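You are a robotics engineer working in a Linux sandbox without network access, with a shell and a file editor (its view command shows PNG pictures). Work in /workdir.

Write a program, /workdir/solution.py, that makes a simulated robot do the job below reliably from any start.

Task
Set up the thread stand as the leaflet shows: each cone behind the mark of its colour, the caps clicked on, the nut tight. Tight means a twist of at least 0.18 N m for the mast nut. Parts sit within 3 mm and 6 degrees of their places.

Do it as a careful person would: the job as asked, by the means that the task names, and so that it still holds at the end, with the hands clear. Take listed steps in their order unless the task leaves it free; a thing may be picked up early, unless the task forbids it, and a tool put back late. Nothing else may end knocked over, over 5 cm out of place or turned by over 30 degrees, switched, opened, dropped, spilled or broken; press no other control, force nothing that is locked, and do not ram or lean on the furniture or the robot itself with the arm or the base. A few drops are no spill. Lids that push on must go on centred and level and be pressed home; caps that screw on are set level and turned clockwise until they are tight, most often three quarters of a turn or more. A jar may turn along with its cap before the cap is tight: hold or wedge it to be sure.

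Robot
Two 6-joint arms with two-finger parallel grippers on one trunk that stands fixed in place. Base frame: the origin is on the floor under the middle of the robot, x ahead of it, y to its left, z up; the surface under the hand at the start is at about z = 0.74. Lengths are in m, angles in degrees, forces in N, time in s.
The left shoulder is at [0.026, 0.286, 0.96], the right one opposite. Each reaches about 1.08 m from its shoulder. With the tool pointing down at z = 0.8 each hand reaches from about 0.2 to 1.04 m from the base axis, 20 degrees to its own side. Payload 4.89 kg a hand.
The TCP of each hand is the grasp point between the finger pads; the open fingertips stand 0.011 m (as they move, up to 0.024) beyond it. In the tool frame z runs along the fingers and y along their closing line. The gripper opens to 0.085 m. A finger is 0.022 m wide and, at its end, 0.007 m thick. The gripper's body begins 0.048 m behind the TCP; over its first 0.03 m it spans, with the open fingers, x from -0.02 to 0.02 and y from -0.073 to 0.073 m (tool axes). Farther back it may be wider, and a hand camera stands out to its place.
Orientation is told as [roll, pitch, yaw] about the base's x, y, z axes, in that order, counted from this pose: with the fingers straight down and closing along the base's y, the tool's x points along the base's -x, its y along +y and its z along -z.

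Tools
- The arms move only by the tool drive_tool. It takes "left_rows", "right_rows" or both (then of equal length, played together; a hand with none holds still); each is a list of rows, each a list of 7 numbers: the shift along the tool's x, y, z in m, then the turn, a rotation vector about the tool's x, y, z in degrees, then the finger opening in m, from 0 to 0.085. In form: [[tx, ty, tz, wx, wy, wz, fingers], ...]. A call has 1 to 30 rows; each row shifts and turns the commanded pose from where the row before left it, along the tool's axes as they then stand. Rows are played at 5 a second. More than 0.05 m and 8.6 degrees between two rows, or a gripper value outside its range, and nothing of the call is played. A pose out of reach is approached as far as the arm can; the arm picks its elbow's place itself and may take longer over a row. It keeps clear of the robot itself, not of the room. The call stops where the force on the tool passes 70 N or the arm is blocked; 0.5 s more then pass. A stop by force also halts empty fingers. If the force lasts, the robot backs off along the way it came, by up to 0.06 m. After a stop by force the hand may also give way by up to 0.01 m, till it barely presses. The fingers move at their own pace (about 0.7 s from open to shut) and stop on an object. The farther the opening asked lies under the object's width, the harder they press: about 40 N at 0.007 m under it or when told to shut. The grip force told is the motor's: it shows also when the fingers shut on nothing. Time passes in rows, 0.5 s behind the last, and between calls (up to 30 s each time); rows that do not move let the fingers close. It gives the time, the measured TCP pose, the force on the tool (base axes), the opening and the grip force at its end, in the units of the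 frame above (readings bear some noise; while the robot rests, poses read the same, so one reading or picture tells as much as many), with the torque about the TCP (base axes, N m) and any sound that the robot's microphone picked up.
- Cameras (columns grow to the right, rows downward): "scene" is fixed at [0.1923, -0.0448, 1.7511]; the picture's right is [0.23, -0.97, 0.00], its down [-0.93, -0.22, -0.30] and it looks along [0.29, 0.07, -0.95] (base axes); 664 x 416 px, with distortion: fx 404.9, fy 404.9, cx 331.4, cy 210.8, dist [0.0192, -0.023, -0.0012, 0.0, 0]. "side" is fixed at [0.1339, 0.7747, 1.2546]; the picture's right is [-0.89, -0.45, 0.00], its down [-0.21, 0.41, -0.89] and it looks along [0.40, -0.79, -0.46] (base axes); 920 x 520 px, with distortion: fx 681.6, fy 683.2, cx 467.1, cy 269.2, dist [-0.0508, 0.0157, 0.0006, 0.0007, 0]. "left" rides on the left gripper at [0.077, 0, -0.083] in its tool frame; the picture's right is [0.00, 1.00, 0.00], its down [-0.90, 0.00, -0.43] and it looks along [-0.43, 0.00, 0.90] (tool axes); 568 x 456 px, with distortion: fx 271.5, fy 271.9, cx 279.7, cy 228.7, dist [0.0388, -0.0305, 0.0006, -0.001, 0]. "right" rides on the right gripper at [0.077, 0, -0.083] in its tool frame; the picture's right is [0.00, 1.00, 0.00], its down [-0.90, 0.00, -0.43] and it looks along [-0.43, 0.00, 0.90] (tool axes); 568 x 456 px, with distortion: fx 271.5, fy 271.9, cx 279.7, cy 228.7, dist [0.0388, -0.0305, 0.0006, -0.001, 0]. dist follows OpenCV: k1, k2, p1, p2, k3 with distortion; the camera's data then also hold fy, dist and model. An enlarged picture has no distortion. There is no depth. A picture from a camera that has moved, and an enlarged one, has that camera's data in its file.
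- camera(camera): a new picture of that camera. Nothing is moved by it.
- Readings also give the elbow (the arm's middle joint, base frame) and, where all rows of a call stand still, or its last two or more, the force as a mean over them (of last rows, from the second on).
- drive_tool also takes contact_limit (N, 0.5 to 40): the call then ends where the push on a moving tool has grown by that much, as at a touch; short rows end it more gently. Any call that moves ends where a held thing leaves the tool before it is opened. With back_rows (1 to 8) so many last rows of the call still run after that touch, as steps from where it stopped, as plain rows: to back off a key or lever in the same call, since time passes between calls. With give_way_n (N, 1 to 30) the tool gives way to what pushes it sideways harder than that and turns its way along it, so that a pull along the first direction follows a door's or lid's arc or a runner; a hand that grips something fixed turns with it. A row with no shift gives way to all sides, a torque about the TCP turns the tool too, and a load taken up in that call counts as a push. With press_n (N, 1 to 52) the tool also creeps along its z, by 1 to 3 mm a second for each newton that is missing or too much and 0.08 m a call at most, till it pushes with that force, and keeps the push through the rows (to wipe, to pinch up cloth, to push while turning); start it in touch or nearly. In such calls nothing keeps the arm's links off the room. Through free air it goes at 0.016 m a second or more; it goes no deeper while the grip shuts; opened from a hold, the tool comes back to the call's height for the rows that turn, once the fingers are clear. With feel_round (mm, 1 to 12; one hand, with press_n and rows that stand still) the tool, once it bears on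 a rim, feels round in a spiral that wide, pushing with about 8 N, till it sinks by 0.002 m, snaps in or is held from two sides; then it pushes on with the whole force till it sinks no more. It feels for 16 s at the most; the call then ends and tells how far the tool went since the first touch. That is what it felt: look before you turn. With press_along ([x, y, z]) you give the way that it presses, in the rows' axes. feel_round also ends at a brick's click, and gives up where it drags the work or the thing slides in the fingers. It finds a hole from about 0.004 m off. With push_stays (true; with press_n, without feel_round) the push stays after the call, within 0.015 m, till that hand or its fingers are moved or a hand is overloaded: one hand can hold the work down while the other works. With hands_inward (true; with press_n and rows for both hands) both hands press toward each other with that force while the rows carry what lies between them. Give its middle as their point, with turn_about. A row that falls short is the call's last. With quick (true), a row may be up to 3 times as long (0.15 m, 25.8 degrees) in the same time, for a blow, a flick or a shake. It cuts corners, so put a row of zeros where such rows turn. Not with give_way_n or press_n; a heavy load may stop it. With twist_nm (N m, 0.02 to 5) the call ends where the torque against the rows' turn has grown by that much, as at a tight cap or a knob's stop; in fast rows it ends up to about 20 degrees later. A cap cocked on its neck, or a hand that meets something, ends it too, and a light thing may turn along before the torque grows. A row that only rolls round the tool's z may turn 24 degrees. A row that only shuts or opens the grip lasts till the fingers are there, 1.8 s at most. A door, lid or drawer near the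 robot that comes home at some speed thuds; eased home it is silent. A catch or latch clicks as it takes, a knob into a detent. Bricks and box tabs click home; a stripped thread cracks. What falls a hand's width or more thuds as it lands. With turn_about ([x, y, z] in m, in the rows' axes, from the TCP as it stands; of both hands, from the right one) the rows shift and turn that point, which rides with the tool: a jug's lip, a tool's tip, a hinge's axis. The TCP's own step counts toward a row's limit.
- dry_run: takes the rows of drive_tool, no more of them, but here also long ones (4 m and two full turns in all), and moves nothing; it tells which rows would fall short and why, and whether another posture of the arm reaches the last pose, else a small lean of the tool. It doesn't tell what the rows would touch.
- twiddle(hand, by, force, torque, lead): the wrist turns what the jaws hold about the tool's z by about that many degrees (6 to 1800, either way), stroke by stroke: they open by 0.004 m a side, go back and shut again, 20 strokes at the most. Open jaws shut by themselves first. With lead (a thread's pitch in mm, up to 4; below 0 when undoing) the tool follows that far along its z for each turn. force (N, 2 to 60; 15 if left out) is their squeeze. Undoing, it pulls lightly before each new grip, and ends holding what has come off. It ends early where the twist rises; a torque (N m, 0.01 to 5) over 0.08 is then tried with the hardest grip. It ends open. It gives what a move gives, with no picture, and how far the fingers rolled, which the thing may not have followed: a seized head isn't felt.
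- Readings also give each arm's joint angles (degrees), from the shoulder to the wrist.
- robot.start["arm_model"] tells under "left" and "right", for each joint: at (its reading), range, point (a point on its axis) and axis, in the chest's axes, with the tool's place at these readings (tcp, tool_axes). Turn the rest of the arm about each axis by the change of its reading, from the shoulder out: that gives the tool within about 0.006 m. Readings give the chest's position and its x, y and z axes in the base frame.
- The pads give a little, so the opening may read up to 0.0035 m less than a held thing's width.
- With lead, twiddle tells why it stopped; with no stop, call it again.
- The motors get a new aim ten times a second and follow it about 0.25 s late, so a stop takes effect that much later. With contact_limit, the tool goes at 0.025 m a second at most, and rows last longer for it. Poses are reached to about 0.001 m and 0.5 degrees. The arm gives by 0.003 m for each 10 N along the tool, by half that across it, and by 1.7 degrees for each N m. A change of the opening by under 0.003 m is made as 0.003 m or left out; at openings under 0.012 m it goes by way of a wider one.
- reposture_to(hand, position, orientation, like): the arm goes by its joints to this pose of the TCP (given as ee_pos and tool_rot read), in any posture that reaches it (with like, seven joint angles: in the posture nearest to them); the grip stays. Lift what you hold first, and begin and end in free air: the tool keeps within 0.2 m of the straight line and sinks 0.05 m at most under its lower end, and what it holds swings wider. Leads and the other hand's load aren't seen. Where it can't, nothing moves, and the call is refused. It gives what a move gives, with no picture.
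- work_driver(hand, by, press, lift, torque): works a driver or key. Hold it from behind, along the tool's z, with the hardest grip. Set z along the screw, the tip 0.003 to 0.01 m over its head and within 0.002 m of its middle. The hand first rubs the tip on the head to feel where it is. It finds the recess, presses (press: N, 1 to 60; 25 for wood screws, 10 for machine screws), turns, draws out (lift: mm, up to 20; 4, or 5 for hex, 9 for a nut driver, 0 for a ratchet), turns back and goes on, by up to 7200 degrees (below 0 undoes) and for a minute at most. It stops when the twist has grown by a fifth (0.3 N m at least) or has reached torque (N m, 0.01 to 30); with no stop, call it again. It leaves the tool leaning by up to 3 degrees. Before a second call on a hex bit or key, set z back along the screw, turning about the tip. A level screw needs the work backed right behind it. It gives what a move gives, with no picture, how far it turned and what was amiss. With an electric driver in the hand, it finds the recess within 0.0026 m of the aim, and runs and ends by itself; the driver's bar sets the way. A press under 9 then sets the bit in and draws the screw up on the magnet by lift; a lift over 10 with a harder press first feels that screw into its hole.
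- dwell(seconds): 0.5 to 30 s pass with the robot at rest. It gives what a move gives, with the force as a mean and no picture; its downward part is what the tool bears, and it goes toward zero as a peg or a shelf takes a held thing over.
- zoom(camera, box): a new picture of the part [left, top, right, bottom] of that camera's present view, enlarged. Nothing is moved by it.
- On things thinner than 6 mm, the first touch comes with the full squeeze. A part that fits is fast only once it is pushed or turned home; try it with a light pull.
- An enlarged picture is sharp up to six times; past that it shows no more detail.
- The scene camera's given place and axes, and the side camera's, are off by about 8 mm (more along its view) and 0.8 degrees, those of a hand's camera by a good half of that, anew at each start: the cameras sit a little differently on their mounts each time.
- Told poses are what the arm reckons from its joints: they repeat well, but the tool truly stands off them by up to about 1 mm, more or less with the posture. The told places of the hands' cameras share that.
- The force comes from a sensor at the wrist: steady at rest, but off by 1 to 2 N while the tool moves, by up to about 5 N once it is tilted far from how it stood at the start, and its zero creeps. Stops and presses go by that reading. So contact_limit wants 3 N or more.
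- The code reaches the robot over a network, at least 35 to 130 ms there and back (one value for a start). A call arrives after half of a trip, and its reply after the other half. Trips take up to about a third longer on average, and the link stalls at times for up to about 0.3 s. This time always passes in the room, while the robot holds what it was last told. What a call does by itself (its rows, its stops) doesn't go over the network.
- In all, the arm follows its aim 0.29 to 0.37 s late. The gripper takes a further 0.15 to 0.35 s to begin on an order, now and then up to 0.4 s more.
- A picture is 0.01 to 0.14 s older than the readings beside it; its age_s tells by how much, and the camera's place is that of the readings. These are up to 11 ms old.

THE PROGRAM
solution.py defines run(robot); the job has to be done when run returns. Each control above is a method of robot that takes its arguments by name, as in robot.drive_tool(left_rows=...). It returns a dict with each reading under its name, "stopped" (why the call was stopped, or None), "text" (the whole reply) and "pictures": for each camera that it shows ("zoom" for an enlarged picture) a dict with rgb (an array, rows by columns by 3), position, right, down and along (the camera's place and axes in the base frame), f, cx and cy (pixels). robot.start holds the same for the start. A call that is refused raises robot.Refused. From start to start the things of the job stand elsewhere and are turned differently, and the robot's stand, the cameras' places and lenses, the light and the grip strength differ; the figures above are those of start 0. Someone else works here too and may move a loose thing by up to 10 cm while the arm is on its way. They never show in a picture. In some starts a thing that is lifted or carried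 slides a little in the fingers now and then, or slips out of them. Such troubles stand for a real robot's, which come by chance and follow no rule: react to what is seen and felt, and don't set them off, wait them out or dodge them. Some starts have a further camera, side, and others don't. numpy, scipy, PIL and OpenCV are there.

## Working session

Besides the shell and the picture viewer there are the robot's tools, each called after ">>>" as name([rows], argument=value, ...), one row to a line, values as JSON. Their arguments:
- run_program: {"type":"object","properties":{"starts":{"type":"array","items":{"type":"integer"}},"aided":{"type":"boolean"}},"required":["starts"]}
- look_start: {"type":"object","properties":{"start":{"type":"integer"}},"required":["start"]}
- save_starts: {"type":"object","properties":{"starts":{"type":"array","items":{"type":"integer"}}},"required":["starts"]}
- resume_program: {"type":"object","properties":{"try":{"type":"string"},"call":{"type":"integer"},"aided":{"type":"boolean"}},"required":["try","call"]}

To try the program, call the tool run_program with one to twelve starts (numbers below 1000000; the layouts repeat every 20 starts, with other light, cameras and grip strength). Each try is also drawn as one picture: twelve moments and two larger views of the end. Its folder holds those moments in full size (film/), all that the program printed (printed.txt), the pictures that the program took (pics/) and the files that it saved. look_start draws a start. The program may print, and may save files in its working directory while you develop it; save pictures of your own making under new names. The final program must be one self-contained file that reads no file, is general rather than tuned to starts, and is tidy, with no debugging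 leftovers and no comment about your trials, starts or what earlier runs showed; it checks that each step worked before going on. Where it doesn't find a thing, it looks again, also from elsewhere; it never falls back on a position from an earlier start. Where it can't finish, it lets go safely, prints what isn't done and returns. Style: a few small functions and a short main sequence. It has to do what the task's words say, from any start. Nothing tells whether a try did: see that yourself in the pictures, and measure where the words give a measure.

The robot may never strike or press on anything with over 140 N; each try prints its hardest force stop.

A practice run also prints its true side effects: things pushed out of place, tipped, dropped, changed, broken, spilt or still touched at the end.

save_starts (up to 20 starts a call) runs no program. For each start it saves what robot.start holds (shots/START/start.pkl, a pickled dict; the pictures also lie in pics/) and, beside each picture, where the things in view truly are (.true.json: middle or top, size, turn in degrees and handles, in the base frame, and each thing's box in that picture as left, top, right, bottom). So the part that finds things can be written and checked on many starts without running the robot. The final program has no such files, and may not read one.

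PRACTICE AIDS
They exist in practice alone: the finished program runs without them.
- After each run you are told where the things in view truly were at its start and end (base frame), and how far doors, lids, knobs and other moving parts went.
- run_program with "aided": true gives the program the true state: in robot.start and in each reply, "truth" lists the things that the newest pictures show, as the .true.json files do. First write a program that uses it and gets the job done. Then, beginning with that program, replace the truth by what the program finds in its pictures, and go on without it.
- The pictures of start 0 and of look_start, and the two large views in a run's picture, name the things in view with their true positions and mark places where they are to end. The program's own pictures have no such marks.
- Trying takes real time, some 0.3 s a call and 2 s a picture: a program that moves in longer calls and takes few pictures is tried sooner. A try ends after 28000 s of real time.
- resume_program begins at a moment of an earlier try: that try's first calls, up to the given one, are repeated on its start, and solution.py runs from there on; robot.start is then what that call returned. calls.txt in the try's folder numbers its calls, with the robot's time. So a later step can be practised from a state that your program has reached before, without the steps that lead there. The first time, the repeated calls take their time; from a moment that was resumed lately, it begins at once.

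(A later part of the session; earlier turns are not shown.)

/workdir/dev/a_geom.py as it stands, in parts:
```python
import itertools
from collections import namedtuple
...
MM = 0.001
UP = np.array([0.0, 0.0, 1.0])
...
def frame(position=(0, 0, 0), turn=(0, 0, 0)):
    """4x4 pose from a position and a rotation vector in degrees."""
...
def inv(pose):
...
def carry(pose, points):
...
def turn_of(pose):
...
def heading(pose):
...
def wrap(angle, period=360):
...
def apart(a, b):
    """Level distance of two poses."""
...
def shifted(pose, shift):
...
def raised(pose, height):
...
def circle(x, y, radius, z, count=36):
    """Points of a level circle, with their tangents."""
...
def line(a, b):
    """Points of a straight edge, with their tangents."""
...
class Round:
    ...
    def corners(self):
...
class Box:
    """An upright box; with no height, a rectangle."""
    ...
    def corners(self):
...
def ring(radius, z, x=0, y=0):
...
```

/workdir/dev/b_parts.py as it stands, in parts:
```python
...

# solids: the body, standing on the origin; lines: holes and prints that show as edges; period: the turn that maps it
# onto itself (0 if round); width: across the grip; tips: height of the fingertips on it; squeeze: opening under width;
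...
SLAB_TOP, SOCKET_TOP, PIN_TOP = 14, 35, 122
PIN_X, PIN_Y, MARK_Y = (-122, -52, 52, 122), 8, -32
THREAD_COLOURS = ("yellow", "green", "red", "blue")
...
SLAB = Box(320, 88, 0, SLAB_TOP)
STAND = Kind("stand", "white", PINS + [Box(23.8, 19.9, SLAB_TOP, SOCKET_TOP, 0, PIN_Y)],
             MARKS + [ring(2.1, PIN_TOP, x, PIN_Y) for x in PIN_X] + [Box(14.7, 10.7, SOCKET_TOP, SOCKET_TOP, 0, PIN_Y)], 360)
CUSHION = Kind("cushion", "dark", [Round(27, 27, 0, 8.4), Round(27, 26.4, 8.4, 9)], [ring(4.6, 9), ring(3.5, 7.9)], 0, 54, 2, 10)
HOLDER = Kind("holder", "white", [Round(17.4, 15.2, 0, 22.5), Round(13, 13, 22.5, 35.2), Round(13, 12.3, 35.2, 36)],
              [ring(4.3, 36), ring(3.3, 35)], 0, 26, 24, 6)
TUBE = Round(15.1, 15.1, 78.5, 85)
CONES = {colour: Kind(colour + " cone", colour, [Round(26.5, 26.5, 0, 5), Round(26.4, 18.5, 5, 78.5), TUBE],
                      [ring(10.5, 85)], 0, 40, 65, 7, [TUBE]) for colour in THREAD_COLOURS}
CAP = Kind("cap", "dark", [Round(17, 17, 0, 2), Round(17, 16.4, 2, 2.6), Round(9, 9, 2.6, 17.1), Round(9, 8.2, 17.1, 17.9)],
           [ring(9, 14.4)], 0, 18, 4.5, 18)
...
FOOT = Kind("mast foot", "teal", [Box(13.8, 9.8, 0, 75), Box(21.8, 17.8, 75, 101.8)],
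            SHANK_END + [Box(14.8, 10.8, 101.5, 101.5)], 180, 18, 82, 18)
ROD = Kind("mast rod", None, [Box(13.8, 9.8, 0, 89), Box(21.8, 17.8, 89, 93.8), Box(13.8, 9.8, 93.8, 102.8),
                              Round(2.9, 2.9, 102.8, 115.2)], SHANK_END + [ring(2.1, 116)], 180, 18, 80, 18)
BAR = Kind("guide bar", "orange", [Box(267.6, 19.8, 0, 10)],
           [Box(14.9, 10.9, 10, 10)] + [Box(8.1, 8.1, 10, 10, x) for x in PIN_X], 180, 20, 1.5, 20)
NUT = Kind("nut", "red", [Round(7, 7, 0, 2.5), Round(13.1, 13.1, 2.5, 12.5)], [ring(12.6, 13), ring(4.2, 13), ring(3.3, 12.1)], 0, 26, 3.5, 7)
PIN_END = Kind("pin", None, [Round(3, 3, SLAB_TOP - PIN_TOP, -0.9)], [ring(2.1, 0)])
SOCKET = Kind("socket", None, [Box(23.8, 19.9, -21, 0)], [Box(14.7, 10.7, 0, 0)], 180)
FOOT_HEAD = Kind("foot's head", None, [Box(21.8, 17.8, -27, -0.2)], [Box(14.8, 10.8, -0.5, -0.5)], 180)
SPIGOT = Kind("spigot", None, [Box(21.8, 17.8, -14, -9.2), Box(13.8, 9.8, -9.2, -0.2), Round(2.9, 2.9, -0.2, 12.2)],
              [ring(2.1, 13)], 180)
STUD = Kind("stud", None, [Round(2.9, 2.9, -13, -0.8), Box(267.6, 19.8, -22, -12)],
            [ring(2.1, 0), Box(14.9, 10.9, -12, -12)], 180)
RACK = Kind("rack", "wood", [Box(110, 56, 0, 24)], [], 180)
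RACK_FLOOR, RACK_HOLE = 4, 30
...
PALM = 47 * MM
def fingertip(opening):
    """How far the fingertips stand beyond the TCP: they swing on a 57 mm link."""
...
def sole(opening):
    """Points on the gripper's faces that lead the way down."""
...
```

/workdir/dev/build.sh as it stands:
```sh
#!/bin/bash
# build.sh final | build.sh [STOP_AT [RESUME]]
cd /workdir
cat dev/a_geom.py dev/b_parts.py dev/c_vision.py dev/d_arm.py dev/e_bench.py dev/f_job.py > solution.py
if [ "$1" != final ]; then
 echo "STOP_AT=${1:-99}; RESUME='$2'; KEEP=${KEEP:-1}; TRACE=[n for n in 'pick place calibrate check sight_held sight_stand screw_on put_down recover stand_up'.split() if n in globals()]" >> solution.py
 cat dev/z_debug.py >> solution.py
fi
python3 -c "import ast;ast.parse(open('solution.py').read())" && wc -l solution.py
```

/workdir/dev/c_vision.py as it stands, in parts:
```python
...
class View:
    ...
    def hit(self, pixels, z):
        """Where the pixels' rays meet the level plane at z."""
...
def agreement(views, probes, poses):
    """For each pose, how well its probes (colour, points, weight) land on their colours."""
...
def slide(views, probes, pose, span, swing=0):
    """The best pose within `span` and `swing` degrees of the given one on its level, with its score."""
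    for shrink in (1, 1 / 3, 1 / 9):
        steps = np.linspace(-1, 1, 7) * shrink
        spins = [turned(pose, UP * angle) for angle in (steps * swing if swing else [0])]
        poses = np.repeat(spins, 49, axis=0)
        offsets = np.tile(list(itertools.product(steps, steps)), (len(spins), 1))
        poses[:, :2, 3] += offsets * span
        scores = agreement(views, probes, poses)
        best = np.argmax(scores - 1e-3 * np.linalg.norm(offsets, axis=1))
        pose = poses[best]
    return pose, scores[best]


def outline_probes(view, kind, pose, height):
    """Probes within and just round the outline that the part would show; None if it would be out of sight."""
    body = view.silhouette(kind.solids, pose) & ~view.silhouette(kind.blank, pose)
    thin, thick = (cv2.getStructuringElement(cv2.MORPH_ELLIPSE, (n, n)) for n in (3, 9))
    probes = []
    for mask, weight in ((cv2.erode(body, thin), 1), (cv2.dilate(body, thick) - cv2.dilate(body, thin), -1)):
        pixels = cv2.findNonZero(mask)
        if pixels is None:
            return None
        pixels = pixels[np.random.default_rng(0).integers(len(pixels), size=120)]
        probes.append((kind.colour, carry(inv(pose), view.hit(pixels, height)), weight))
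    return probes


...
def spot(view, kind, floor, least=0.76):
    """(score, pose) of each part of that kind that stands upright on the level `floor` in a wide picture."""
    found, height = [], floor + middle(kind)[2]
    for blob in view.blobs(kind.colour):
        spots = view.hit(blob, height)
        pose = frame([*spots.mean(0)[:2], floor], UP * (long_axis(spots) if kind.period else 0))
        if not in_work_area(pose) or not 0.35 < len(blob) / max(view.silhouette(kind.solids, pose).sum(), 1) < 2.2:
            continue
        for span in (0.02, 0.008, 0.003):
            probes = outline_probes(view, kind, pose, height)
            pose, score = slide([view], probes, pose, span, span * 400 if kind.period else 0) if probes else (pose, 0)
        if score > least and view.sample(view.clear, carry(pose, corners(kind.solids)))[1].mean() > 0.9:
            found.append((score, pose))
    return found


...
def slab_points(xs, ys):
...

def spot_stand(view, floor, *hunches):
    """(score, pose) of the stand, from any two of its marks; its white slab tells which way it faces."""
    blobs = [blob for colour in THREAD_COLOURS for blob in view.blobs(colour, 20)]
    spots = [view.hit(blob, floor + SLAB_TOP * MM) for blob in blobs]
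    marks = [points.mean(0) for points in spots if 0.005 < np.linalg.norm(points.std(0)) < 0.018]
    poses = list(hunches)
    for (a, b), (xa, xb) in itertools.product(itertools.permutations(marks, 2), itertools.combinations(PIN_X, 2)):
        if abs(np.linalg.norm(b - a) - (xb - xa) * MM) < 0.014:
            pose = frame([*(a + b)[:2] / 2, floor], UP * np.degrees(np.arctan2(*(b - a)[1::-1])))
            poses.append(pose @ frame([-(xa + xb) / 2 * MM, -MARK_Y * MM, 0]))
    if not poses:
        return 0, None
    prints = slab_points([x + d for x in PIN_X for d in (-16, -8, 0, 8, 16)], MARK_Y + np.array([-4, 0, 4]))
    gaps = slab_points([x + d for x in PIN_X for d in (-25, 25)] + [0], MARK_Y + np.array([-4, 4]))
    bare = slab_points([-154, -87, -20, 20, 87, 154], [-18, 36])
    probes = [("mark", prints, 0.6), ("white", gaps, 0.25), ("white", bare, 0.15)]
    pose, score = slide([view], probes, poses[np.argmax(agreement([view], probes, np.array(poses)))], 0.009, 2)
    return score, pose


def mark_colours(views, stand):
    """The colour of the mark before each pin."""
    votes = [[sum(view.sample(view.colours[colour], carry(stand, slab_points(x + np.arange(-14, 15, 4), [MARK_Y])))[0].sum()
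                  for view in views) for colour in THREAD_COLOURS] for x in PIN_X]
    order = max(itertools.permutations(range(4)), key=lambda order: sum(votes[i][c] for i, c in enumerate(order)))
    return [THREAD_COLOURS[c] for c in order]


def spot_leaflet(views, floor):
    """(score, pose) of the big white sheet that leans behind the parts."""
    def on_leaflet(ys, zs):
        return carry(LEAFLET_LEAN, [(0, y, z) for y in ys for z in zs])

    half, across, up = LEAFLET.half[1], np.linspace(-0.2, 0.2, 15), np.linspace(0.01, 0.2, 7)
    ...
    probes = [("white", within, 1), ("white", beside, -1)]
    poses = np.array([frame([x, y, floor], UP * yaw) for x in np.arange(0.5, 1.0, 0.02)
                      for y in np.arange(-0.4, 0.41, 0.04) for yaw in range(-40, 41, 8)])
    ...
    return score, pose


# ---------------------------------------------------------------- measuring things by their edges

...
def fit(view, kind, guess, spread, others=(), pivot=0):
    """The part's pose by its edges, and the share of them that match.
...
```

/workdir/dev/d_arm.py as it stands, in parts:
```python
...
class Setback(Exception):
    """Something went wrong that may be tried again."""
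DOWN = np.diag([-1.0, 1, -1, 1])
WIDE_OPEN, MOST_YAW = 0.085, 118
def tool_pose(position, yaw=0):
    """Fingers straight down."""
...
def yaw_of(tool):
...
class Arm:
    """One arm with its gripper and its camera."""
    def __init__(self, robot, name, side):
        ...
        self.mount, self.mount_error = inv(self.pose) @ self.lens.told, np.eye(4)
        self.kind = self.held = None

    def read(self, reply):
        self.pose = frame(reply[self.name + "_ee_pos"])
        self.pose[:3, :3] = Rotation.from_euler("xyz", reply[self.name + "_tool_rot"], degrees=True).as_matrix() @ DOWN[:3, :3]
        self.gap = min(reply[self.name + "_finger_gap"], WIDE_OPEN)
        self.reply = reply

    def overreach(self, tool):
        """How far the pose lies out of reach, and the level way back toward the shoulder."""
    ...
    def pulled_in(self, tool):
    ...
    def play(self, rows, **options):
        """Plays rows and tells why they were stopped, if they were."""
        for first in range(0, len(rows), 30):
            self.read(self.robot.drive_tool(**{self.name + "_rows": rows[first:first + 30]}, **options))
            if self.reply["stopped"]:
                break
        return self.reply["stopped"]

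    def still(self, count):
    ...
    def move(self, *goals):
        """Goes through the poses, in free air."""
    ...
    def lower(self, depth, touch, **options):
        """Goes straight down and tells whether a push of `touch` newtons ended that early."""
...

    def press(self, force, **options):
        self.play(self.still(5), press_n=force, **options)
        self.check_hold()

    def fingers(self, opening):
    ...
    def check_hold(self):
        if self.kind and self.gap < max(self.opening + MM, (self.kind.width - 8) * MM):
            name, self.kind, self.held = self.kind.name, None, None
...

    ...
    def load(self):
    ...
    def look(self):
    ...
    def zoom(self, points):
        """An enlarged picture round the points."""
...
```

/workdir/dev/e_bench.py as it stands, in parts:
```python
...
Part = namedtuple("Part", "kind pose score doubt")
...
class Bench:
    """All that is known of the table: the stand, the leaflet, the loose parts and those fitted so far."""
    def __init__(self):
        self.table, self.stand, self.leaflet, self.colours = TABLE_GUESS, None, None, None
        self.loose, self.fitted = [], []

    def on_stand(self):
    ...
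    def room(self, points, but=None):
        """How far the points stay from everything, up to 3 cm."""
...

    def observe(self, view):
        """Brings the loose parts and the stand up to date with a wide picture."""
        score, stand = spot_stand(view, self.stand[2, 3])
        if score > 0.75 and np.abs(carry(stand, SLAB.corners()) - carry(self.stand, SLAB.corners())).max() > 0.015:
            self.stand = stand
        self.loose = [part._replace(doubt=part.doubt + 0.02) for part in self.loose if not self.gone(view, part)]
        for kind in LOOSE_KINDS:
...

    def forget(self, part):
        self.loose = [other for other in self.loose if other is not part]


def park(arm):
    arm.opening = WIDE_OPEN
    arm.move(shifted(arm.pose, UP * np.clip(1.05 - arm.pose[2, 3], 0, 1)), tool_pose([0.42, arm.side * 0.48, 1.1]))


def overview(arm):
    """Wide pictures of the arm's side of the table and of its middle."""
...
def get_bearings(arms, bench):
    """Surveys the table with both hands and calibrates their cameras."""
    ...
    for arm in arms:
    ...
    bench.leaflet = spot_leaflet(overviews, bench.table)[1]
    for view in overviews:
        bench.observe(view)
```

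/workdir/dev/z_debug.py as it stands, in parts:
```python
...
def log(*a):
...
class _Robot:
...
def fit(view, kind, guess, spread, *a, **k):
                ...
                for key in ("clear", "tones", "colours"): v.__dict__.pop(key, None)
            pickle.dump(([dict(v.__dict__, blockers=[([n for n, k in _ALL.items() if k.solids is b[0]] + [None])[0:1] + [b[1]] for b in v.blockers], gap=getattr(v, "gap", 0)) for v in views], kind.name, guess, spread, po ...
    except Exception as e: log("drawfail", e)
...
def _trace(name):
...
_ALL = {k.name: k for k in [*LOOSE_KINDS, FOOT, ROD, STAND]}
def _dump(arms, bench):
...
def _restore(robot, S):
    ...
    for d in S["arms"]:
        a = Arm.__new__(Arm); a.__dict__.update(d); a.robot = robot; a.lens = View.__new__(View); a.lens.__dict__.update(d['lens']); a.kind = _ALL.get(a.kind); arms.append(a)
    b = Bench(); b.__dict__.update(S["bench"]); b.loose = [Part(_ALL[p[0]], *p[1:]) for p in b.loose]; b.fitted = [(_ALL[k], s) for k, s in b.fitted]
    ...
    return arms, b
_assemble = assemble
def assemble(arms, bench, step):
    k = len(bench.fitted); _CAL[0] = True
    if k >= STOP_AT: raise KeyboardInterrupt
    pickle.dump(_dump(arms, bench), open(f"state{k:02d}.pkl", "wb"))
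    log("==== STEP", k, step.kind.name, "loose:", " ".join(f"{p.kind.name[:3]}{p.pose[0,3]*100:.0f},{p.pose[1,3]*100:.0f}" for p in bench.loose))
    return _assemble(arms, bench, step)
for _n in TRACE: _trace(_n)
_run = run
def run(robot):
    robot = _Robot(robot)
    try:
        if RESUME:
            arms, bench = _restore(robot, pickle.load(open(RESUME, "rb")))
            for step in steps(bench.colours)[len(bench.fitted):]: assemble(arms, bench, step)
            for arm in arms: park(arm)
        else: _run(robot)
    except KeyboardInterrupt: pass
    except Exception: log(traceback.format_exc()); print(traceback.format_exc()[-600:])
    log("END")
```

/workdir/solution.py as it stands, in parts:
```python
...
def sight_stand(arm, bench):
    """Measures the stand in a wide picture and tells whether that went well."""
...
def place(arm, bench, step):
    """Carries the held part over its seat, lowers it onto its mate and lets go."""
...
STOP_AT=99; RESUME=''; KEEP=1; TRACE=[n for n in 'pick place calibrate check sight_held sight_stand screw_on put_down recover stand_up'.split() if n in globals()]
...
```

```bash
cd /workdir; python3 - <<'E'
s=open('dev/b_parts.py').read()
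s=s.replace("[ring(10.5, 85)], 0, 40, 65, 7, [TUBE])","[ring(10.5, 85)], 0, 42.5, 53, 7.5, [TUBE])")
s=s.replace('''# solids: the body''','''# solids: the body''')
open('dev/b_parts.py','w').write(s)

s=open('dev/c_vision.py').read()
a=s.index('def spot_stand');b=s.index('def mark_colours')
s=s[:a]+'''def stand_probes(colours=("mark",) * 4):
    prints = [(colour, slab_points(x + np.arange(-16, 17, 8), MARK_Y + np.array([-4, 0, 4])), 0.15) for colour, x in zip(colours, PIN_X)]
    gaps = slab_points([x + d for x in PIN_X for d in (-25, 25)] + [0], MARK_Y + np.array([-4, 4]))
    bare = slab_points([-154, -87, -20, 20, 87, 154], [-18, 36])
    return prints + [("white", gaps, 0.25), ("white", bare, 0.15)]


def spot_stand(view, floor, *hunches):
    """(score, pose) of the empty stand, from any two of its marks; its white slab tells which way it faces."""
    blobs = [blob for colour in THREAD_COLOURS for blob in view.blobs(colour, 20)]
    spots = [view.hit(blob, floor + SLAB_TOP * MM) for blob in blobs]
    marks = [points.mean(0) for points in spots if 0.005 < np.linalg.norm(points.std(0)) < 0.018]
    poses = list(hunches)
    for (a, b), (xa, xb) in itertools.product(itertools.permutations(marks, 2), itertools.combinations(PIN_X, 2)):
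        if abs(np.linalg.norm(b - a) - (xb - xa) * MM) < 0.014:
            pose = frame([*(a + b)[:2] / 2, floor], UP * np.degrees(np.arctan2(*(b - a)[1::-1])))
            poses.append(pose @ frame([-(xa + xb) / 2 * MM, -MARK_Y * MM, 0]))
    return best_of([view], stand_probes(), poses, 0.009, 2) if poses else (0, None)


def spot_moved_stand(view, stand, colours):
    """(score, pose) of the stand within 12 cm of where it stood."""
    shifts = np.array([frame([x, y, 0]) for x in np.arange(-0.12, 0.121, 0.012) for y in np.arange(-0.12, 0.121, 0.008)])
    poses = stand @ shifts[:, None] @ np.array([frame(turn=UP * yaw) for yaw in range(-36, 37, 4)])
    return best_of([view], stand_probes(colours), poses.reshape(-1, 4, 4), 0.009, 2)


'''+s[b:]
s=s.replace('''def outline_probes(''','''def best_of(views, probes, poses, span, swing):
    """(score, pose): the likeliest of the poses, refined."""
    seeds = np.argsort(-agreement(views, probes, np.array(poses)))[:4]
    return max((slide(views, probes, poses[i], span, swing) for i in seeds), key=lambda found: found[0])


def outline_probes(''')
s=s.replace('''    """The best pose within `span` and `swing` degrees of the given one on its level, with its score."""''','''    """(score, pose): the best pose within `span` and `swing` degrees of the given one, on its level."""''')
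s=s.replace("    return pose, scores[best]","    return scores[best], pose")
s=s.replace("pose, score = slide([view], probes, pose, span, span * 400 if kind.period else 0) if probes else (pose, 0)","score, pose = slide([view], probes, pose, span, span * 400 if kind.period else 0) if probes else (0, pose)")
a=s.index('    poses = np.array([frame([x, y, floor], UP * yaw) for x in np.arange(0.5');b=s.index('# ---------------------------------------------------------------- measuring')
s=s[:a]+'''    poses = [frame([x, y, floor], UP * yaw) for x in np.arange(0.5, 1.0, 0.02)
             for y in np.arange(-0.4, 0.41, 0.04) for yaw in range(-40, 41, 8)]
    return best_of(views, probes, poses, 0.03, 6)


'''+s[b:]
open('dev/c_vision.py','w').write(s)

s=open('dev/d_arm.py').read()
s=s.replace('''        self.kind = self.held = None

''','''        self.kind = self.held = None
        self.sounds = []

''',1)
s=s.replace('''        self.reply = reply
''','''        self.reply = reply
''')
s=s.replace('''            self.read(self.robot.drive_tool(**{self.name + "_rows": rows[first:first + 30]}, **options))
''','''            self.read(self.robot.drive_tool(**{self.name + "_rows": rows[first:first + 30]}, **options))
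            self.sounds += [line for line in self.reply["text"].splitlines() if line.startswith("heard")]
''')
s=s.replace('''    def press(self, force, **options):
        self.play(self.still(5), press_n=force, **options)
        self.check_hold()
''','''    def rise(self, height):
        self.move(self.pulled_in(raised(self.pose, max(height - self.pose[2, 3], 0))))

    def press(self, force, rows=5, **options):
        self.play(self.still(rows), press_n=force, **options)
        self.check_hold()

    def roll(self, angle, lead=0, **options):
        """Turns the hand clockwise, sinking by `lead` a turn."""
        count = int(abs(angle) / 23.5) + 1
        return self.play([[0, 0, lead * angle / 360 / count, 0, 0, float(angle / count), self.opening]] * count, **options)

    def twist(self):
        return self.reply[self.name + "_ft_torque"][2]
''')
s=s.replace("self.gap < max(self.opening + MM, (self.kind.width - 8) * MM):","self.gap < self.opening + 1.5 * MM:")
open('dev/d_arm.py','w').write(s)

s=open('dev/e_bench.py').read()
s=s.replace('''        self.loose, self.fitted = [], []
''','''        self.loose, self.fitted, self.places = [], [], []
''')
s=s.replace('''        score, stand = spot_stand(view, self.stand[2, 3])
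        if score > 0.75 and np.abs(carry(stand, SLAB.corners()) - carry(self.stand, SLAB.corners())).max() > 0.015:
            self.stand = stand
''','''        self.follow_stand(view)
''')
s=s.replace('''    def observe(self, view):''','''    def sight_stand(self, view, guess):
        """Measures the stand near the guess and tells whether it is there."""
        stand, share = fit(view, STAND, guess, (2, 2, 0.3, 0.02, 0.02, 1), self.on_stand())
        if share > 0.65:
            self.stand = stand
        return share > 0.65

    def follow_stand(self, view):
        """Finds the stand anew if the view shows it better elsewhere."""
        known = slide([view], stand_probes(self.colours), self.stand, 0.006, 1)[0]
        if known < 0.7:
            score, stand = spot_moved_stand(view, self.stand, self.colours)
            if score > max(known + 0.2, 0.6):
                self.sight_stand(view, stand)

    def observe(self, view):''')
s=s.replace('''    def forget(self, part):
        self.loose = [other for other in self.loose if other is not part]
''','''    def forget(self, part):
        self.loose = [other for other in self.loose if other is not part]

    def free_place(self, arms):
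        """A clear place between the parts' first places, as well within the arms' reach as can be."""
        spots = [frame((a + b) / 2) for a, b in itertools.combinations_with_replacement(self.places, 2)]
        rings = np.vstack([circle(0, 0, radius, 0.005)[:, :3] for radius in (0.01, 0.035)])
        return max(spots, key=lambda spot: self.room(carry(spot, rings)) - 0.02 * max(arm.overreach(spot)[0] for arm in arms))
''')
s=s.replace('''    arm.opening = WIDE_OPEN
    arm.move(shifted(arm.pose, UP * np.clip(1.05 - arm.pose[2, 3], 0, 1)), tool_pose([0.42, arm.side * 0.48, 1.1]))
''','''    aside = tool_pose([0.42, arm.side * 0.48, 1.1])
    if np.abs(arm.pose - aside).max() > 0.02:
        arm.rise(1.05)
        arm.opening = WIDE_OPEN
        arm.move(aside)
''')
s=s.replace('''    for view in overviews:
        bench.observe(view)''','''    for view in overviews:
        bench.observe(view)
    bench.places = [part.pose[:3, 3] for part in bench.loose]


def survey(arms, bench):
    """Looks the table over again with both hands."""
    for arm in arms:
        park(arm)
    for arm in arms:
        for view in overview(arm):
            bench.observe(view)
        park(arm)


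def find_stand(arm, bench):
    """Looks down from several sides for a stand that has been moved."""
    for x, y in ((0.07, 0), (0.07, -0.12), (0.07, 0.12), (-0.03, 0), (0.17, 0)):
        arm.rise(1.1)
        arm.move(arm.pulled_in(tool_pose([bench.stand[0, 3] + x, bench.stand[1, 3] + y, 1.1])))
        view = arm.look()
        bench.follow_stand(view)
        if bench.sight_stand(view, bench.stand):
            return''')
open('dev/e_bench.py','w').write(s)
E
cat > dev/f_job.py <<'E'


# ---------------------------------------------------------------- taking parts up and putting them down

MARGIN = 6 * MM


def hang(kind):
    """How far a held part's underside lies below the TCP."""
    return kind.tips * MM + fingertip(kind.width * MM)


def best_yaw(bench, kind, pose, height, but=None, liked=0):
    """The hand's yaw for that part with the most room round the gripper, its TCP at `height`."""
    points = sole(kind.width * MM + 2 * MARGIN)
    yaws = [wrap(heading(pose) + flip) for flip in (0, 180)] if kind.period else wrap(np.arange(-180, 180, 15) + wrap(liked, 15))
    merits = {yaw: min(bench.room(carry(tool_pose([*pose[:2, 3], height], yaw), points), but), 0.016) - 1e-5 * abs(yaw - liked)
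              for yaw in yaws if abs(yaw) < MOST_YAW}
    return max(merits, key=merits.get)


def travel(arm, bench, goal):
    """Up over everything, across before the leaflet and down to the goal."""
    height = max(bench.top() + 0.02 + (arm.held[2, 3] if arm.kind else 0.03), 0.93)
    ends = [raised(pose, max(height - pose[2, 3], 0)) for pose in (arm.pose, goal)]
    fronts = [shifted(pose, -bench.leaflet[:3, 0] * max(carry(inv(bench.leaflet), pose[:3, 3])[0], 0)) for pose in ends]
    arm.move(*map(arm.pulled_in, (ends[0], *fronts, ends[1], goal)))


def stances(part):
    """Where a part may stand, given the find: the mast's parts stand in the rack."""
    if part.kind is RACK:
        return [part.pose @ frame([side * RACK_HOLE * MM, 0, RACK_FLOOR * MM]) for side in (-1, 1)]
    return [part.pose]


def candidates(bench, kind):
    return [part for part in bench.loose if part.kind is (RACK if kind in (FOOT, ROD) else kind)]


def measure(arm, bench, part, kind, guesses, doubt):
    """The part's pose from an enlarged picture."""
    view = arm.zoom(np.vstack([carry(pose, corners(kind.solids)) for pose in guesses]))
    others, lean = ([(RACK.solids, part.pose)], 0.3) if part.kind is RACK else ([], 0.1)
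    spread = (doubt, doubt, 0.7, lean, lean, doubt if kind.period else 0.01)
    pose, share = max((fit(view, kind, pose, spread, others) for pose in guesses), key=lambda found: found[1])
    if share < 0.5:
        bench.forget(part)
        raise Setback(f"no {kind.name} where it seemed to be")
    return pose


def centred(held):
    """A part's pose in the tool frame once the jaws have centred it and lined it up with them."""
    lean = np.degrees(np.arctan2(held[0, 2], -held[2, 2]))
    along = held[0, 3] + np.tan(np.radians(lean)) * held[2, 3]
    return frame([along, 0, 0], (0, -lean, 0)) @ frame([0, 0, held[2, 3]]) @ DOWN


def pick(arm, bench, part, kind):
    """Looks at the part from above, then from near, and grips it."""
    grip_height = stances(part)[0][2, 3] + hang(kind)
    yaw = best_yaw(bench, kind, part.pose, grip_height, part)
    arm.opening = WIDE_OPEN
    travel(arm, bench, tool_pose([*part.pose[:2, 3], max(0.93, bench.top() + 0.05)], yaw))
    bench.observe(arm.look())
    seen = min(candidates(bench, kind), key=lambda other: apart(other.pose, part.pose), default=None)
    if seen is None or apart(seen.pose, part.pose) > 0.03:
        raise Setback(f"the {kind.name} has been moved")
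    pose = measure(arm, bench, seen, kind, stances(seen), 5)
    yaw = best_yaw(bench, kind, pose, grip_height, seen, yaw)
    near = tool_pose(carry(pose, UP * (corners(kind.solids)[:, 2].max() + 0.04)), yaw)
    arm.opening = kind.width * MM + 2 * MARGIN
    arm.move(arm.pulled_in(raised(near, arm.pose[2, 3] - near[2, 3])), near)
    pose = measure(arm, bench, seen, kind, [pose], 2)
    grip = tool_pose(carry(pose, UP * hang(kind)), yaw + (wrap(heading(pose) - yaw, 180) if kind.period else 0))
    arm.move(raised(grip, near[2, 3] - grip[2, 3] - 0.01))
    if arm.lower(arm.pose[2, 3] - grip[2, 3], 5):
        raise Setback(f"the fingers met something on the way to the {kind.name}")
    arm.fingers((kind.width - kind.squeeze) * MM)
    if abs(arm.gap / MM - kind.width) > 0.85 * kind.squeeze or arm.gap / MM < kind.width - 8:
        arm.fingers(kind.width * MM + 2 * MARGIN)
        raise Setback(f"the fingers missed the {kind.name}")
    if seen.kind is not RACK:
        bench.forget(seen)
    arm.kind, arm.held = kind, centred(inv(arm.pose) @ pose)


def sight_held(arm):
    """Measures how the part sits in the fingers; it may have slid."""
    kind, guess = arm.kind, arm.pose @ arm.held
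    view = arm.zoom(carry(guess, np.clip(corners(kind.solids), -0.065, (0.065, 0.065, 1))))
    squash = np.diag([1, (arm.gap / MM + 0.5) / CUSHION.width if kind is CUSHION else 1, 1, 1])
    spin, best = 0.3 if kind.period else 0.01, 0
    for spread in ((0.5, 0.3, 0.6, 0.3, 0.6, spin), (2, 0.3, 3, 0.5, 4, spin), (4, 0.5, 6, 1, 10, spin)):
        pose, share = fit(view, kind, guess @ squash, spread, pivot=(kind.tips + 8) * MM)
        if share > best + 0.08:
            arm.held, best = inv(arm.pose) @ pose @ inv(squash), share


def tool_for(arm, seat, yaw):
    """The tool's pose that puts the held part upright on the seat."""
    spin = heading(seat) + 180 * round(wrap(yaw - heading(seat)) / 180) if arm.kind.period else yaw
    return frame(seat[:3, 3], UP * spin) @ inv(arm.held)


def let_go(arm, bench):
    width, arm.kind, arm.held = arm.kind.width * MM, None, None
    arm.fingers(width + 2 * MARGIN)
    arm.rise(max(bench.top(), arm.pose[2, 3] - 0.01) + 0.06)


def put_down(arm, bench, place):
    """Stands the held part on the table."""
    kind = arm.kind
    yaw = best_yaw(bench, kind, place, place[2, 3] + hang(kind))
    sight_held(arm)
    travel(arm, bench, raised(tool_for(arm, place, yaw), 0.01))
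    arm.lower(0.014, 4)
    bench.loose.append(Part(kind, frame(place[:3, 3], UP * yaw), 1, 1))
    let_go(arm, bench)


# ---------------------------------------------------------------- fitting parts

# seat: the part's place in the stand's frame; mate: what it goes onto or into; entry: how far above the seat the two
# first meet.
Step = namedtuple("Step", "kind seat mate entry")
NUT_LEAD, NUT_TWIST, STROKE_YAW = 1 * MM, 0.28, 112


def steps(colours):
    """The leaflet's steps in their order."""
    def step(kind, x, z, mate, mate_top):
        return Step(kind, frame(MM * np.array([x, PIN_Y, z])), mate, (mate_top - z) * MM)

    layers = [([CUSHION] * 4, 14), ([HOLDER] * 4, 23), ([CONES[colour] for colour in colours], 23), ([CAP] * 4, 109)]
    return [step(kind, x, z, PIN_END, PIN_TOP) for kinds, z in layers for kind, x in zip(kinds, PIN_X)] + [
        step(FOOT, 0, 14, SOCKET, SOCKET_TOP), step(ROD, 0, 94, FOOT_HEAD, 116),
        step(BAR, 0, 188, SPIGOT, 197), step(NUT, 0, 199, STUD, 210)]


def free_way(arm, step):
    """How far down its mate the part can be led before the pin would reach the palm."""
    return min(step.entry, arm.held[2, 3] + PALM - 0.004)


def sight_mate(arm, bench, step, yaw):
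    """Brings the held part beside its mate and measures the stand, the mate's top and the part."""
    seat = bench.stand @ step.seat
    beside = raised(tool_for(arm, seat, yaw), bench.top() + 0.015 - seat[2, 3]) @ frame([-0.035, 0, 0])
    travel(arm, bench, shifted(beside, -0.075 * bench.stand[:3, 1] * (arm.kind is BAR)))
    if not bench.sight_stand(arm.look(), bench.stand):
        find_stand(arm, bench)
        raise Setback("the stand had been moved")
    sight_held(arm)
    top = raised(bench.stand @ step.seat, step.entry)
    view = arm.zoom(carry(top, corners([Box(30, 30, -25, 15)])))
    spread, others = ((0.7, 0.7, 0.4, 0.05, 0.05, 0.05), bench.on_stand()) if step.mate in (PIN_END, SOCKET) else ((1.5, 1.5, 0.7, 0.7, 0.7, 2), [])
    measured, share = fit(view, step.mate, top, spread, others + arm.load())
    return measured if share > 0.5 else top


def enter(arm, bench, step, feel):
    """Leads the held part onto its mate, and gives the tool's height at which it is home."""
    seat = bench.stand @ step.seat
    inward = wrap(heading(bench.stand) + (180 if step.seat[0, 3] > 0 else 0))
    yaw = best_yaw(bench, arm.kind, seat, seat[2, 3] + step.entry - free_way(arm, step) + hang(arm.kind), liked=inward)
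    top = sight_mate(arm, bench, step, yaw)
    over, way = tool_for(arm, top, yaw), free_way(arm, step)
    arm.move(raised(over, arm.pose[2, 3] - over[2, 3]), raised(over, 0.016))
    arm.move(shifted(arm.pose, top[:3, 3] + UP * 0.004 - carry(arm.pose, arm.held[:3, 3])))
    touch, least = (4, 0.0025) if arm.kind is NUT else (12, min(0.4 * step.entry, 0.01))
    arm.lower(arm.pose[2, 3] - over[2, 3] + way, touch)
    if feel and over[2, 3] - arm.pose[2, 3] < least:
        arm.press(9, feel_round=4)
        arm.lower(arm.pose[2, 3] - over[2, 3] + way, touch)
    if over[2, 3] - arm.pose[2, 3] < least:
        raise Setback(f"the {arm.kind.name} missed the {step.mate.name}")
    return over[2, 3] - step.entry


def click_on(arm):
    """Presses the cap until it is heard to snap on."""
    for rows in (6, 15, 30):
        if not any("snap" in sound or "click" in sound for sound in arm.sounds):
            arm.press(52, rows)


def push_home(arm, home):
    for force in (15, 30, 50):
        arm.press(force)
        if arm.pose[2, 3] < home + 0.001:
            return
    raise Setback(f"the {arm.kind.name} does not go home")


def steady_bar(helper, bench, bar):
    """Straddles one end of the guide bar, leaning outward, so that it stays parallel to the base."""
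    yaws = [wrap(heading(bar) + flip) for flip in (0, 180)]
    yaw = min((yaw for yaw in yaws if abs(yaw) < MOST_YAW), key=lambda yaw: helper.side * yaw)
    fork = tool_pose(carry(bar, [0, 0, 0.005]), yaw) @ frame([0.12, 0, 0], (0, -50, 0)) @ frame([0, 0, -0.01])
    helper.opening = 0.05
    helper.move(raised(fork @ frame([0, 0, -0.06]), 0.06), fork @ frame([0, 0, -0.04]), fork)
    helper.fingers(BAR.width * MM + 0.002)


def tighten(arm, slack):
    """Turns the gripped nut in small steps and tells whether the twist rose enough; `slack` is the reading without load."""
    most = 0
    for _ in range(16):
        arm.roll(4)
        most = max(most, arm.twist() - slack)
        if most > NUT_TWIST:
            break
    return most > 0.8 * NUT_TWIST


def screw_down(arm, helper, bench, step):
    """Runs the nut down stroke by stroke and tightens it, while the other hand steadies the bar."""
    grip = carry(bench.stand @ step.seat, UP * hang(NUT))
    arm.kind = arm.held = None
    steady_bar(helper, bench, bench.stand @ bench.fitted[-1][1])
    snug = tight = False
    for _ in range(24):
        arm.fingers(NUT.width * MM + 1.5 * MARGIN)
        arm.roll(yaw_of(arm.pose) - STROKE_YAW)
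        arm.move(tool_pose(grip, STROKE_YAW))
        slack = arm.twist()
        arm.fingers(0)
        tight = snug and tighten(arm, slack)
        if tight:
            break
        snug = arm.roll(yaw_of(arm.pose) + STROKE_YAW, NUT_LEAD, twist_nm=0.1)
    arm.fingers(NUT.width * MM + 2 * MARGIN)
    helper.fingers(0.05)
    helper.move(helper.pose @ frame([0, 0, -0.05]))
    park(helper)
    arm.rise(arm.pose[2, 3] + 0.05)
    if not tight:
        raise Setback("the nut does not get tight")


def seated(arm, bench, step):
    """Whether the part is seen in its place, from the hand's side or else from another."""
    seat = bench.stand @ step.seat
    for swing in (0, 40, -80):
        if swing:
            arm.move(tool_pose(arm.pose[:3, 3], yaw_of(arm.pose) - swing * np.sign(yaw_of(arm.pose))))
        view = arm.zoom(carry(seat, corners(step.kind.solids)))
        pose, share = fit(view, step.kind, seat, (1.5, 1.5, 2, 1, 1, 1.5 if step.kind.period else 0.01), bench.on_stand())
        if share > 0.5 and np.linalg.norm(pose[:3, 3] - seat[:3, 3]) < 0.003 and np.linalg.norm(turn_of(inv(seat) @ pose)) < 6:
            return True
    return False


# ---------------------------------------------------------------- the job

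def fetch(arms, bench, step):
    """The arm that has taken up the step's part; it is passed over by way of the table if need be."""
    if not candidates(bench, step.kind):
        survey(arms, bench)
    if not candidates(bench, step.kind):
        raise Setback(f"no {step.kind.name} was found")
    over_seat = raised(bench.stand @ step.seat, step.entry + hang(step.kind) + 0.01)

    def effort(part, arm):
        beyond = max(arm.overreach(raised(part.pose, 0.12))[0], arm.overreach(over_seat)[0])
        return 10 * max(beyond, 0) + max(beyond, -0.1) - part.score + 0.02 * apart(part.pose, over_seat) - 0.02 * arm.side * part.pose[1, 3]

    part, arm = min(itertools.product(candidates(bench, step.kind), arms), key=lambda pair: effort(*pair))
    if arm.overreach(raised(part.pose, 0.12))[0] > 0:
        arm = min(arms, key=lambda arm: arm.overreach(part.pose)[0])
    park(other(arms, arm))
    pick(arm, bench, part, step.kind)
    if arm.overreach(over_seat)[0] > max(other(arms, arm).overreach(over_seat)[0], 0):
        put_down(arm, bench, bench.free_place(arms))
        raise Setback(f"the {step.kind.name} is passed to the other hand")
    return arm


def other(arms, arm):
    return arms[arm is arms[0]]


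def assemble(arms, bench, step, attempt):
    """One step of the leaflet."""
    holder = next((arm for arm in arms if arm.kind), None)
    arm = holder or fetch(arms, bench, step)
    arm.sounds = []
    home = enter(arm, bench, step, feel=holder and attempt > 1)
    if step.kind is NUT:
        screw_down(arm, other(arms, arm), bench, step)
    else:
        if step.kind is CAP:
            click_on(arm)
        elif step.mate is not PIN_END:
            push_home(arm, home)
        let_go(arm, bench)
    if not seated(arm, bench, step):
        raise Setback(f"the {step.kind.name} is not in its place")
    bench.fitted.append((step.kind, step.seat))


def persist(arms, bench, action):
    """Repeats the action after setbacks, with the hands drawn up first."""
    for attempt in range(10):
        try:
            for arm in arms if attempt else []:
                arm.rise(bench.top() + 0.02 + (arm.held[2, 3] if arm.kind else 0.04))
            return action(attempt)
        except (Setback, arms[0].robot.Refused) as setback:
            print("Setback:", setback)
    raise Setback("too many setbacks")


def withdraw(arms, bench):
    for arm in arms:
        if arm.kind:
            put_down(arm, bench, bench.free_place([arm]))
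        park(arm)


def run(robot):
    arms, bench = [Arm(robot, "left", 1), Arm(robot, "right", -1)], Bench()
    try:
        persist(arms, bench, lambda attempt: get_bearings(arms, bench))
        for step in steps(bench.colours):
            persist(arms, bench, lambda attempt: assemble(arms, bench, step, attempt))
        print("The thread stand is set up.")
    except Setback:
        print("Not done:", ", ".join(step.kind.name for step in steps(bench.colours or THREAD_COLOURS)[len(bench.fitted):]))
    with contextlib.suppress(Setback):
        persist(arms, bench, lambda attempt: withdraw(arms, bench))
E
sed -i 's/^import itertools/import contextlib\nimport itertools/' dev/a_geom.py
python3 - <<'E'
s=open('/workdir/dev/z_debug.py').read()
a=s.index('_assemble = assemble');
s=s[:a]+'''_assemble = assemble
def assemble(arms, bench, step, attempt):
    k = len(bench.fitted); _CAL[0] = True
    if k >= STOP_AT: raise KeyboardInterrupt
    pickle.dump(_dump(arms, bench), open(f"state{k:02d}{'_%d' % attempt if attempt else ''}.pkl", "wb"))
    log("==== STEP", k, step.kind.name, "try", attempt, "loose:", " ".join(f"{p.kind.name[:3]}{p.pose[0,3]*100:.0f},{p.pose[1,3]*100:.0f}" for p in bench.loose))
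    return _assemble(arms, bench, step, attempt)
for _n in TRACE: _trace(_n)
import builtins
def print(*a, **k):
    if k: return builtins.print(*a, **k)
    log("PRINT", *a)
    if "Setback" not in str(a[0]): builtins.print(str(" ".join(map(str, a)))[:120])
_run = run
def run(robot):
    global get_bearings, steps, Arm, Bench
    robot = _Robot(robot)
    try:
        if RESUME:
            arms, bench = _restore(robot, pickle.load(open(RESUME, "rb")))
            for step in steps(bench.colours)[len(bench.fitted):]: persist(arms, bench, lambda attempt: assemble(arms, bench, step, attempt))
            withdraw(arms, bench); print("The thread stand is set up.")
        else: _run(robot)
    except KeyboardInterrupt: pass
    except Exception: log(traceback.format_exc()); print(traceback.format_exc()[-120:])
    log("END")
'''
s=s.replace("a.kind = _ALL.get(a.kind); arms.append(a)","a.kind = _ALL.get(a.kind); a.sounds = []; arms.append(a)")
s=s.replace("pickle.dump(([dict(v.__dict__,","pickle.dump(([dict(v.__dict__,")
open('/workdir/dev/z_debug.py','w').write(s)
s=open('/workdir/dev/build.sh').read()
s=s.replace("pick place calibrate check sight_held sight_stand screw_on put_down recover stand_up","pick enter calibrate seated screw_down put_down find_stand survey")
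open('/workdir/dev/build.sh','w').write(s)
E
grep -n "^def other\|\bother\b" dev/[a-f]_*.py | grep -v "others" | head -20; df -h /workdir | tail -1; du -sh runs
```

```text
dev/e_bench.py:70:                rivals = [other for other in self.loose if other.kind is kind and apart(other.pose, pose) < 0.024]
dev/e_bench.py:71:                if not self.taken(view, kind, pose) and all(part.doubt - part.score < other.doubt - other.score for other in rivals):
dev/e_bench.py:72:                    self.loose = [other for other in self.loose if not any(other is rival for rival in rivals)] + [part]
dev/e_bench.py:75:        self.loose = [other for other in self.loose if other is not part]
dev/f_job.py:67:    seen = min(candidates(bench, kind), key=lambda other: apart(other.pose, part.pose), default=None)
dev/f_job.py:220:    """Runs the nut down stroke by stroke and tightens it, while the other hand steadies the bar."""
dev/f_job.py:274:    park(other(arms, arm))
dev/f_job.py:276:    if arm.overreach(over_seat)[0] > max(other(arms, arm).overreach(over_seat)[0], 0):
dev/f_job.py:278:        raise Setback(f"the {step.kind.name} is passed to the other hand")
dev/f_job.py:282:def other(arms, arm):
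dev/f_job.py:293:        screw_down(arm, other(arms, arm), bench, step)
/dev/vda        252G  2.5G   79G   3% /
939M	runs
```

```bash
cd /workdir; python3 - <<'E'
s=open('dev/f_job.py').read()
s=s.replace("other(arms, arm)","partner(arms, arm)")
s=s.replace("if abs(arm.gap / MM - kind.width) > 0.85 * kind.squeeze or arm.gap / MM < kind.width - 8:","if not kind.width - min(kind.squeeze - 1.5, 9) < arm.gap / MM < kind.width + 3:")
open('dev/f_job.py','w').write(s)
E
dev/build.sh 99 /workdir/runs/015_start0/state18.pkl
```

```text
1312 solution.py
```

>>> resume_program(try="runs/015_start0", call=365)

```text
start 0: the program ran to its end; ended at 810 s after 126 calls; force stops 0; side effects: none; picture: runs/020_start0/film.png
truly, at the start (base frame, m): thread stand base middle [0.608, -0.043, 0.801], turned -88.0 degrees; cone cushion middle [0.439, 0.239, 0.744], turned -77.0 degrees; cone holder middle [0.432, -0.094, 0.758], turned 77.0 degrees; thread cone middle [0.718, 0.184, 0.782], turned 179.0 degrees; cone cushion middle [0.42, -0.277, 0.744], turned -156.0 degrees; cone holder middle [0.65, 0.431, 0.758], turned -27.0 degrees; thread cone middle [0.631, 0.182, 0.782], turned -88.0 degrees; cone cushion middle [0.506, 0.142, 0.744], turned 145.0 degrees; cone holder middle [0.549, 0.336, 0.758], turned -59.0 degrees; thread cone middle [0.839, 0.259, 0.782], turned -104.0 degrees; cone cushion middle [0.49, 0.055, 0.744], turned 93.0 degrees; cone holder middle [0.54, 0.241, 0.758], turned 50.0 degrees; thread cone middle [0.636, 0.28, 0.782], turned -71.0 degrees; mast foot middle [0.659, -0.25, 0.795], turned -86.0 degrees; mast rod middle [0.663, -0.31, 0.802], turned -86.0 degrees; thread guide bar middle [0.71, -0.068, 0.745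], turned 99.0 degrees
truly, at the end (base frame, m): thread stand base middle [0.608, -0.043, 0.801], turned -88.0 degrees; cone cushion middle [0.615, 0.009, 0.758], turned -161.0 degrees; thread cone middle [0.612, 0.08, 0.805], turned 91.0 degrees; cone cushion middle [0.618, -0.094, 0.758], turned -67.0 degrees; thread cone middle [0.616, 0.01, 0.805], turned -175.0 degrees; cone cushion middle [0.613, 0.079, 0.758], turned 24.0 degrees; thread cone middle [0.618, -0.096, 0.805], turned -13.0 degrees; cone cushion middle [0.62, -0.165, 0.758], turned -173.0 degrees; thread cone middle [0.62, -0.164, 0.805], turned 20.0 degrees; mast foot middle [0.616, -0.043, 0.805], turned -91.0 degrees; mast rod middle [0.616, -0.042, 0.892], turned -93.0 degrees; thread guide bar middle [0.616, -0.043, 0.933], turned 91.0 degrees; spool cap middle [0.62, -0.165, 0.858], turned 25.0 degrees; spool cap middle [0.615, 0.009, 0.858], turned -174.0 degrees; spool cap middle [0.613, 0.079, 0.858], turned -130.0 degrees; spool cap middle [0.618, -0.095, 0.858], turned -28.0 degrees
The thread stand is set up.
```

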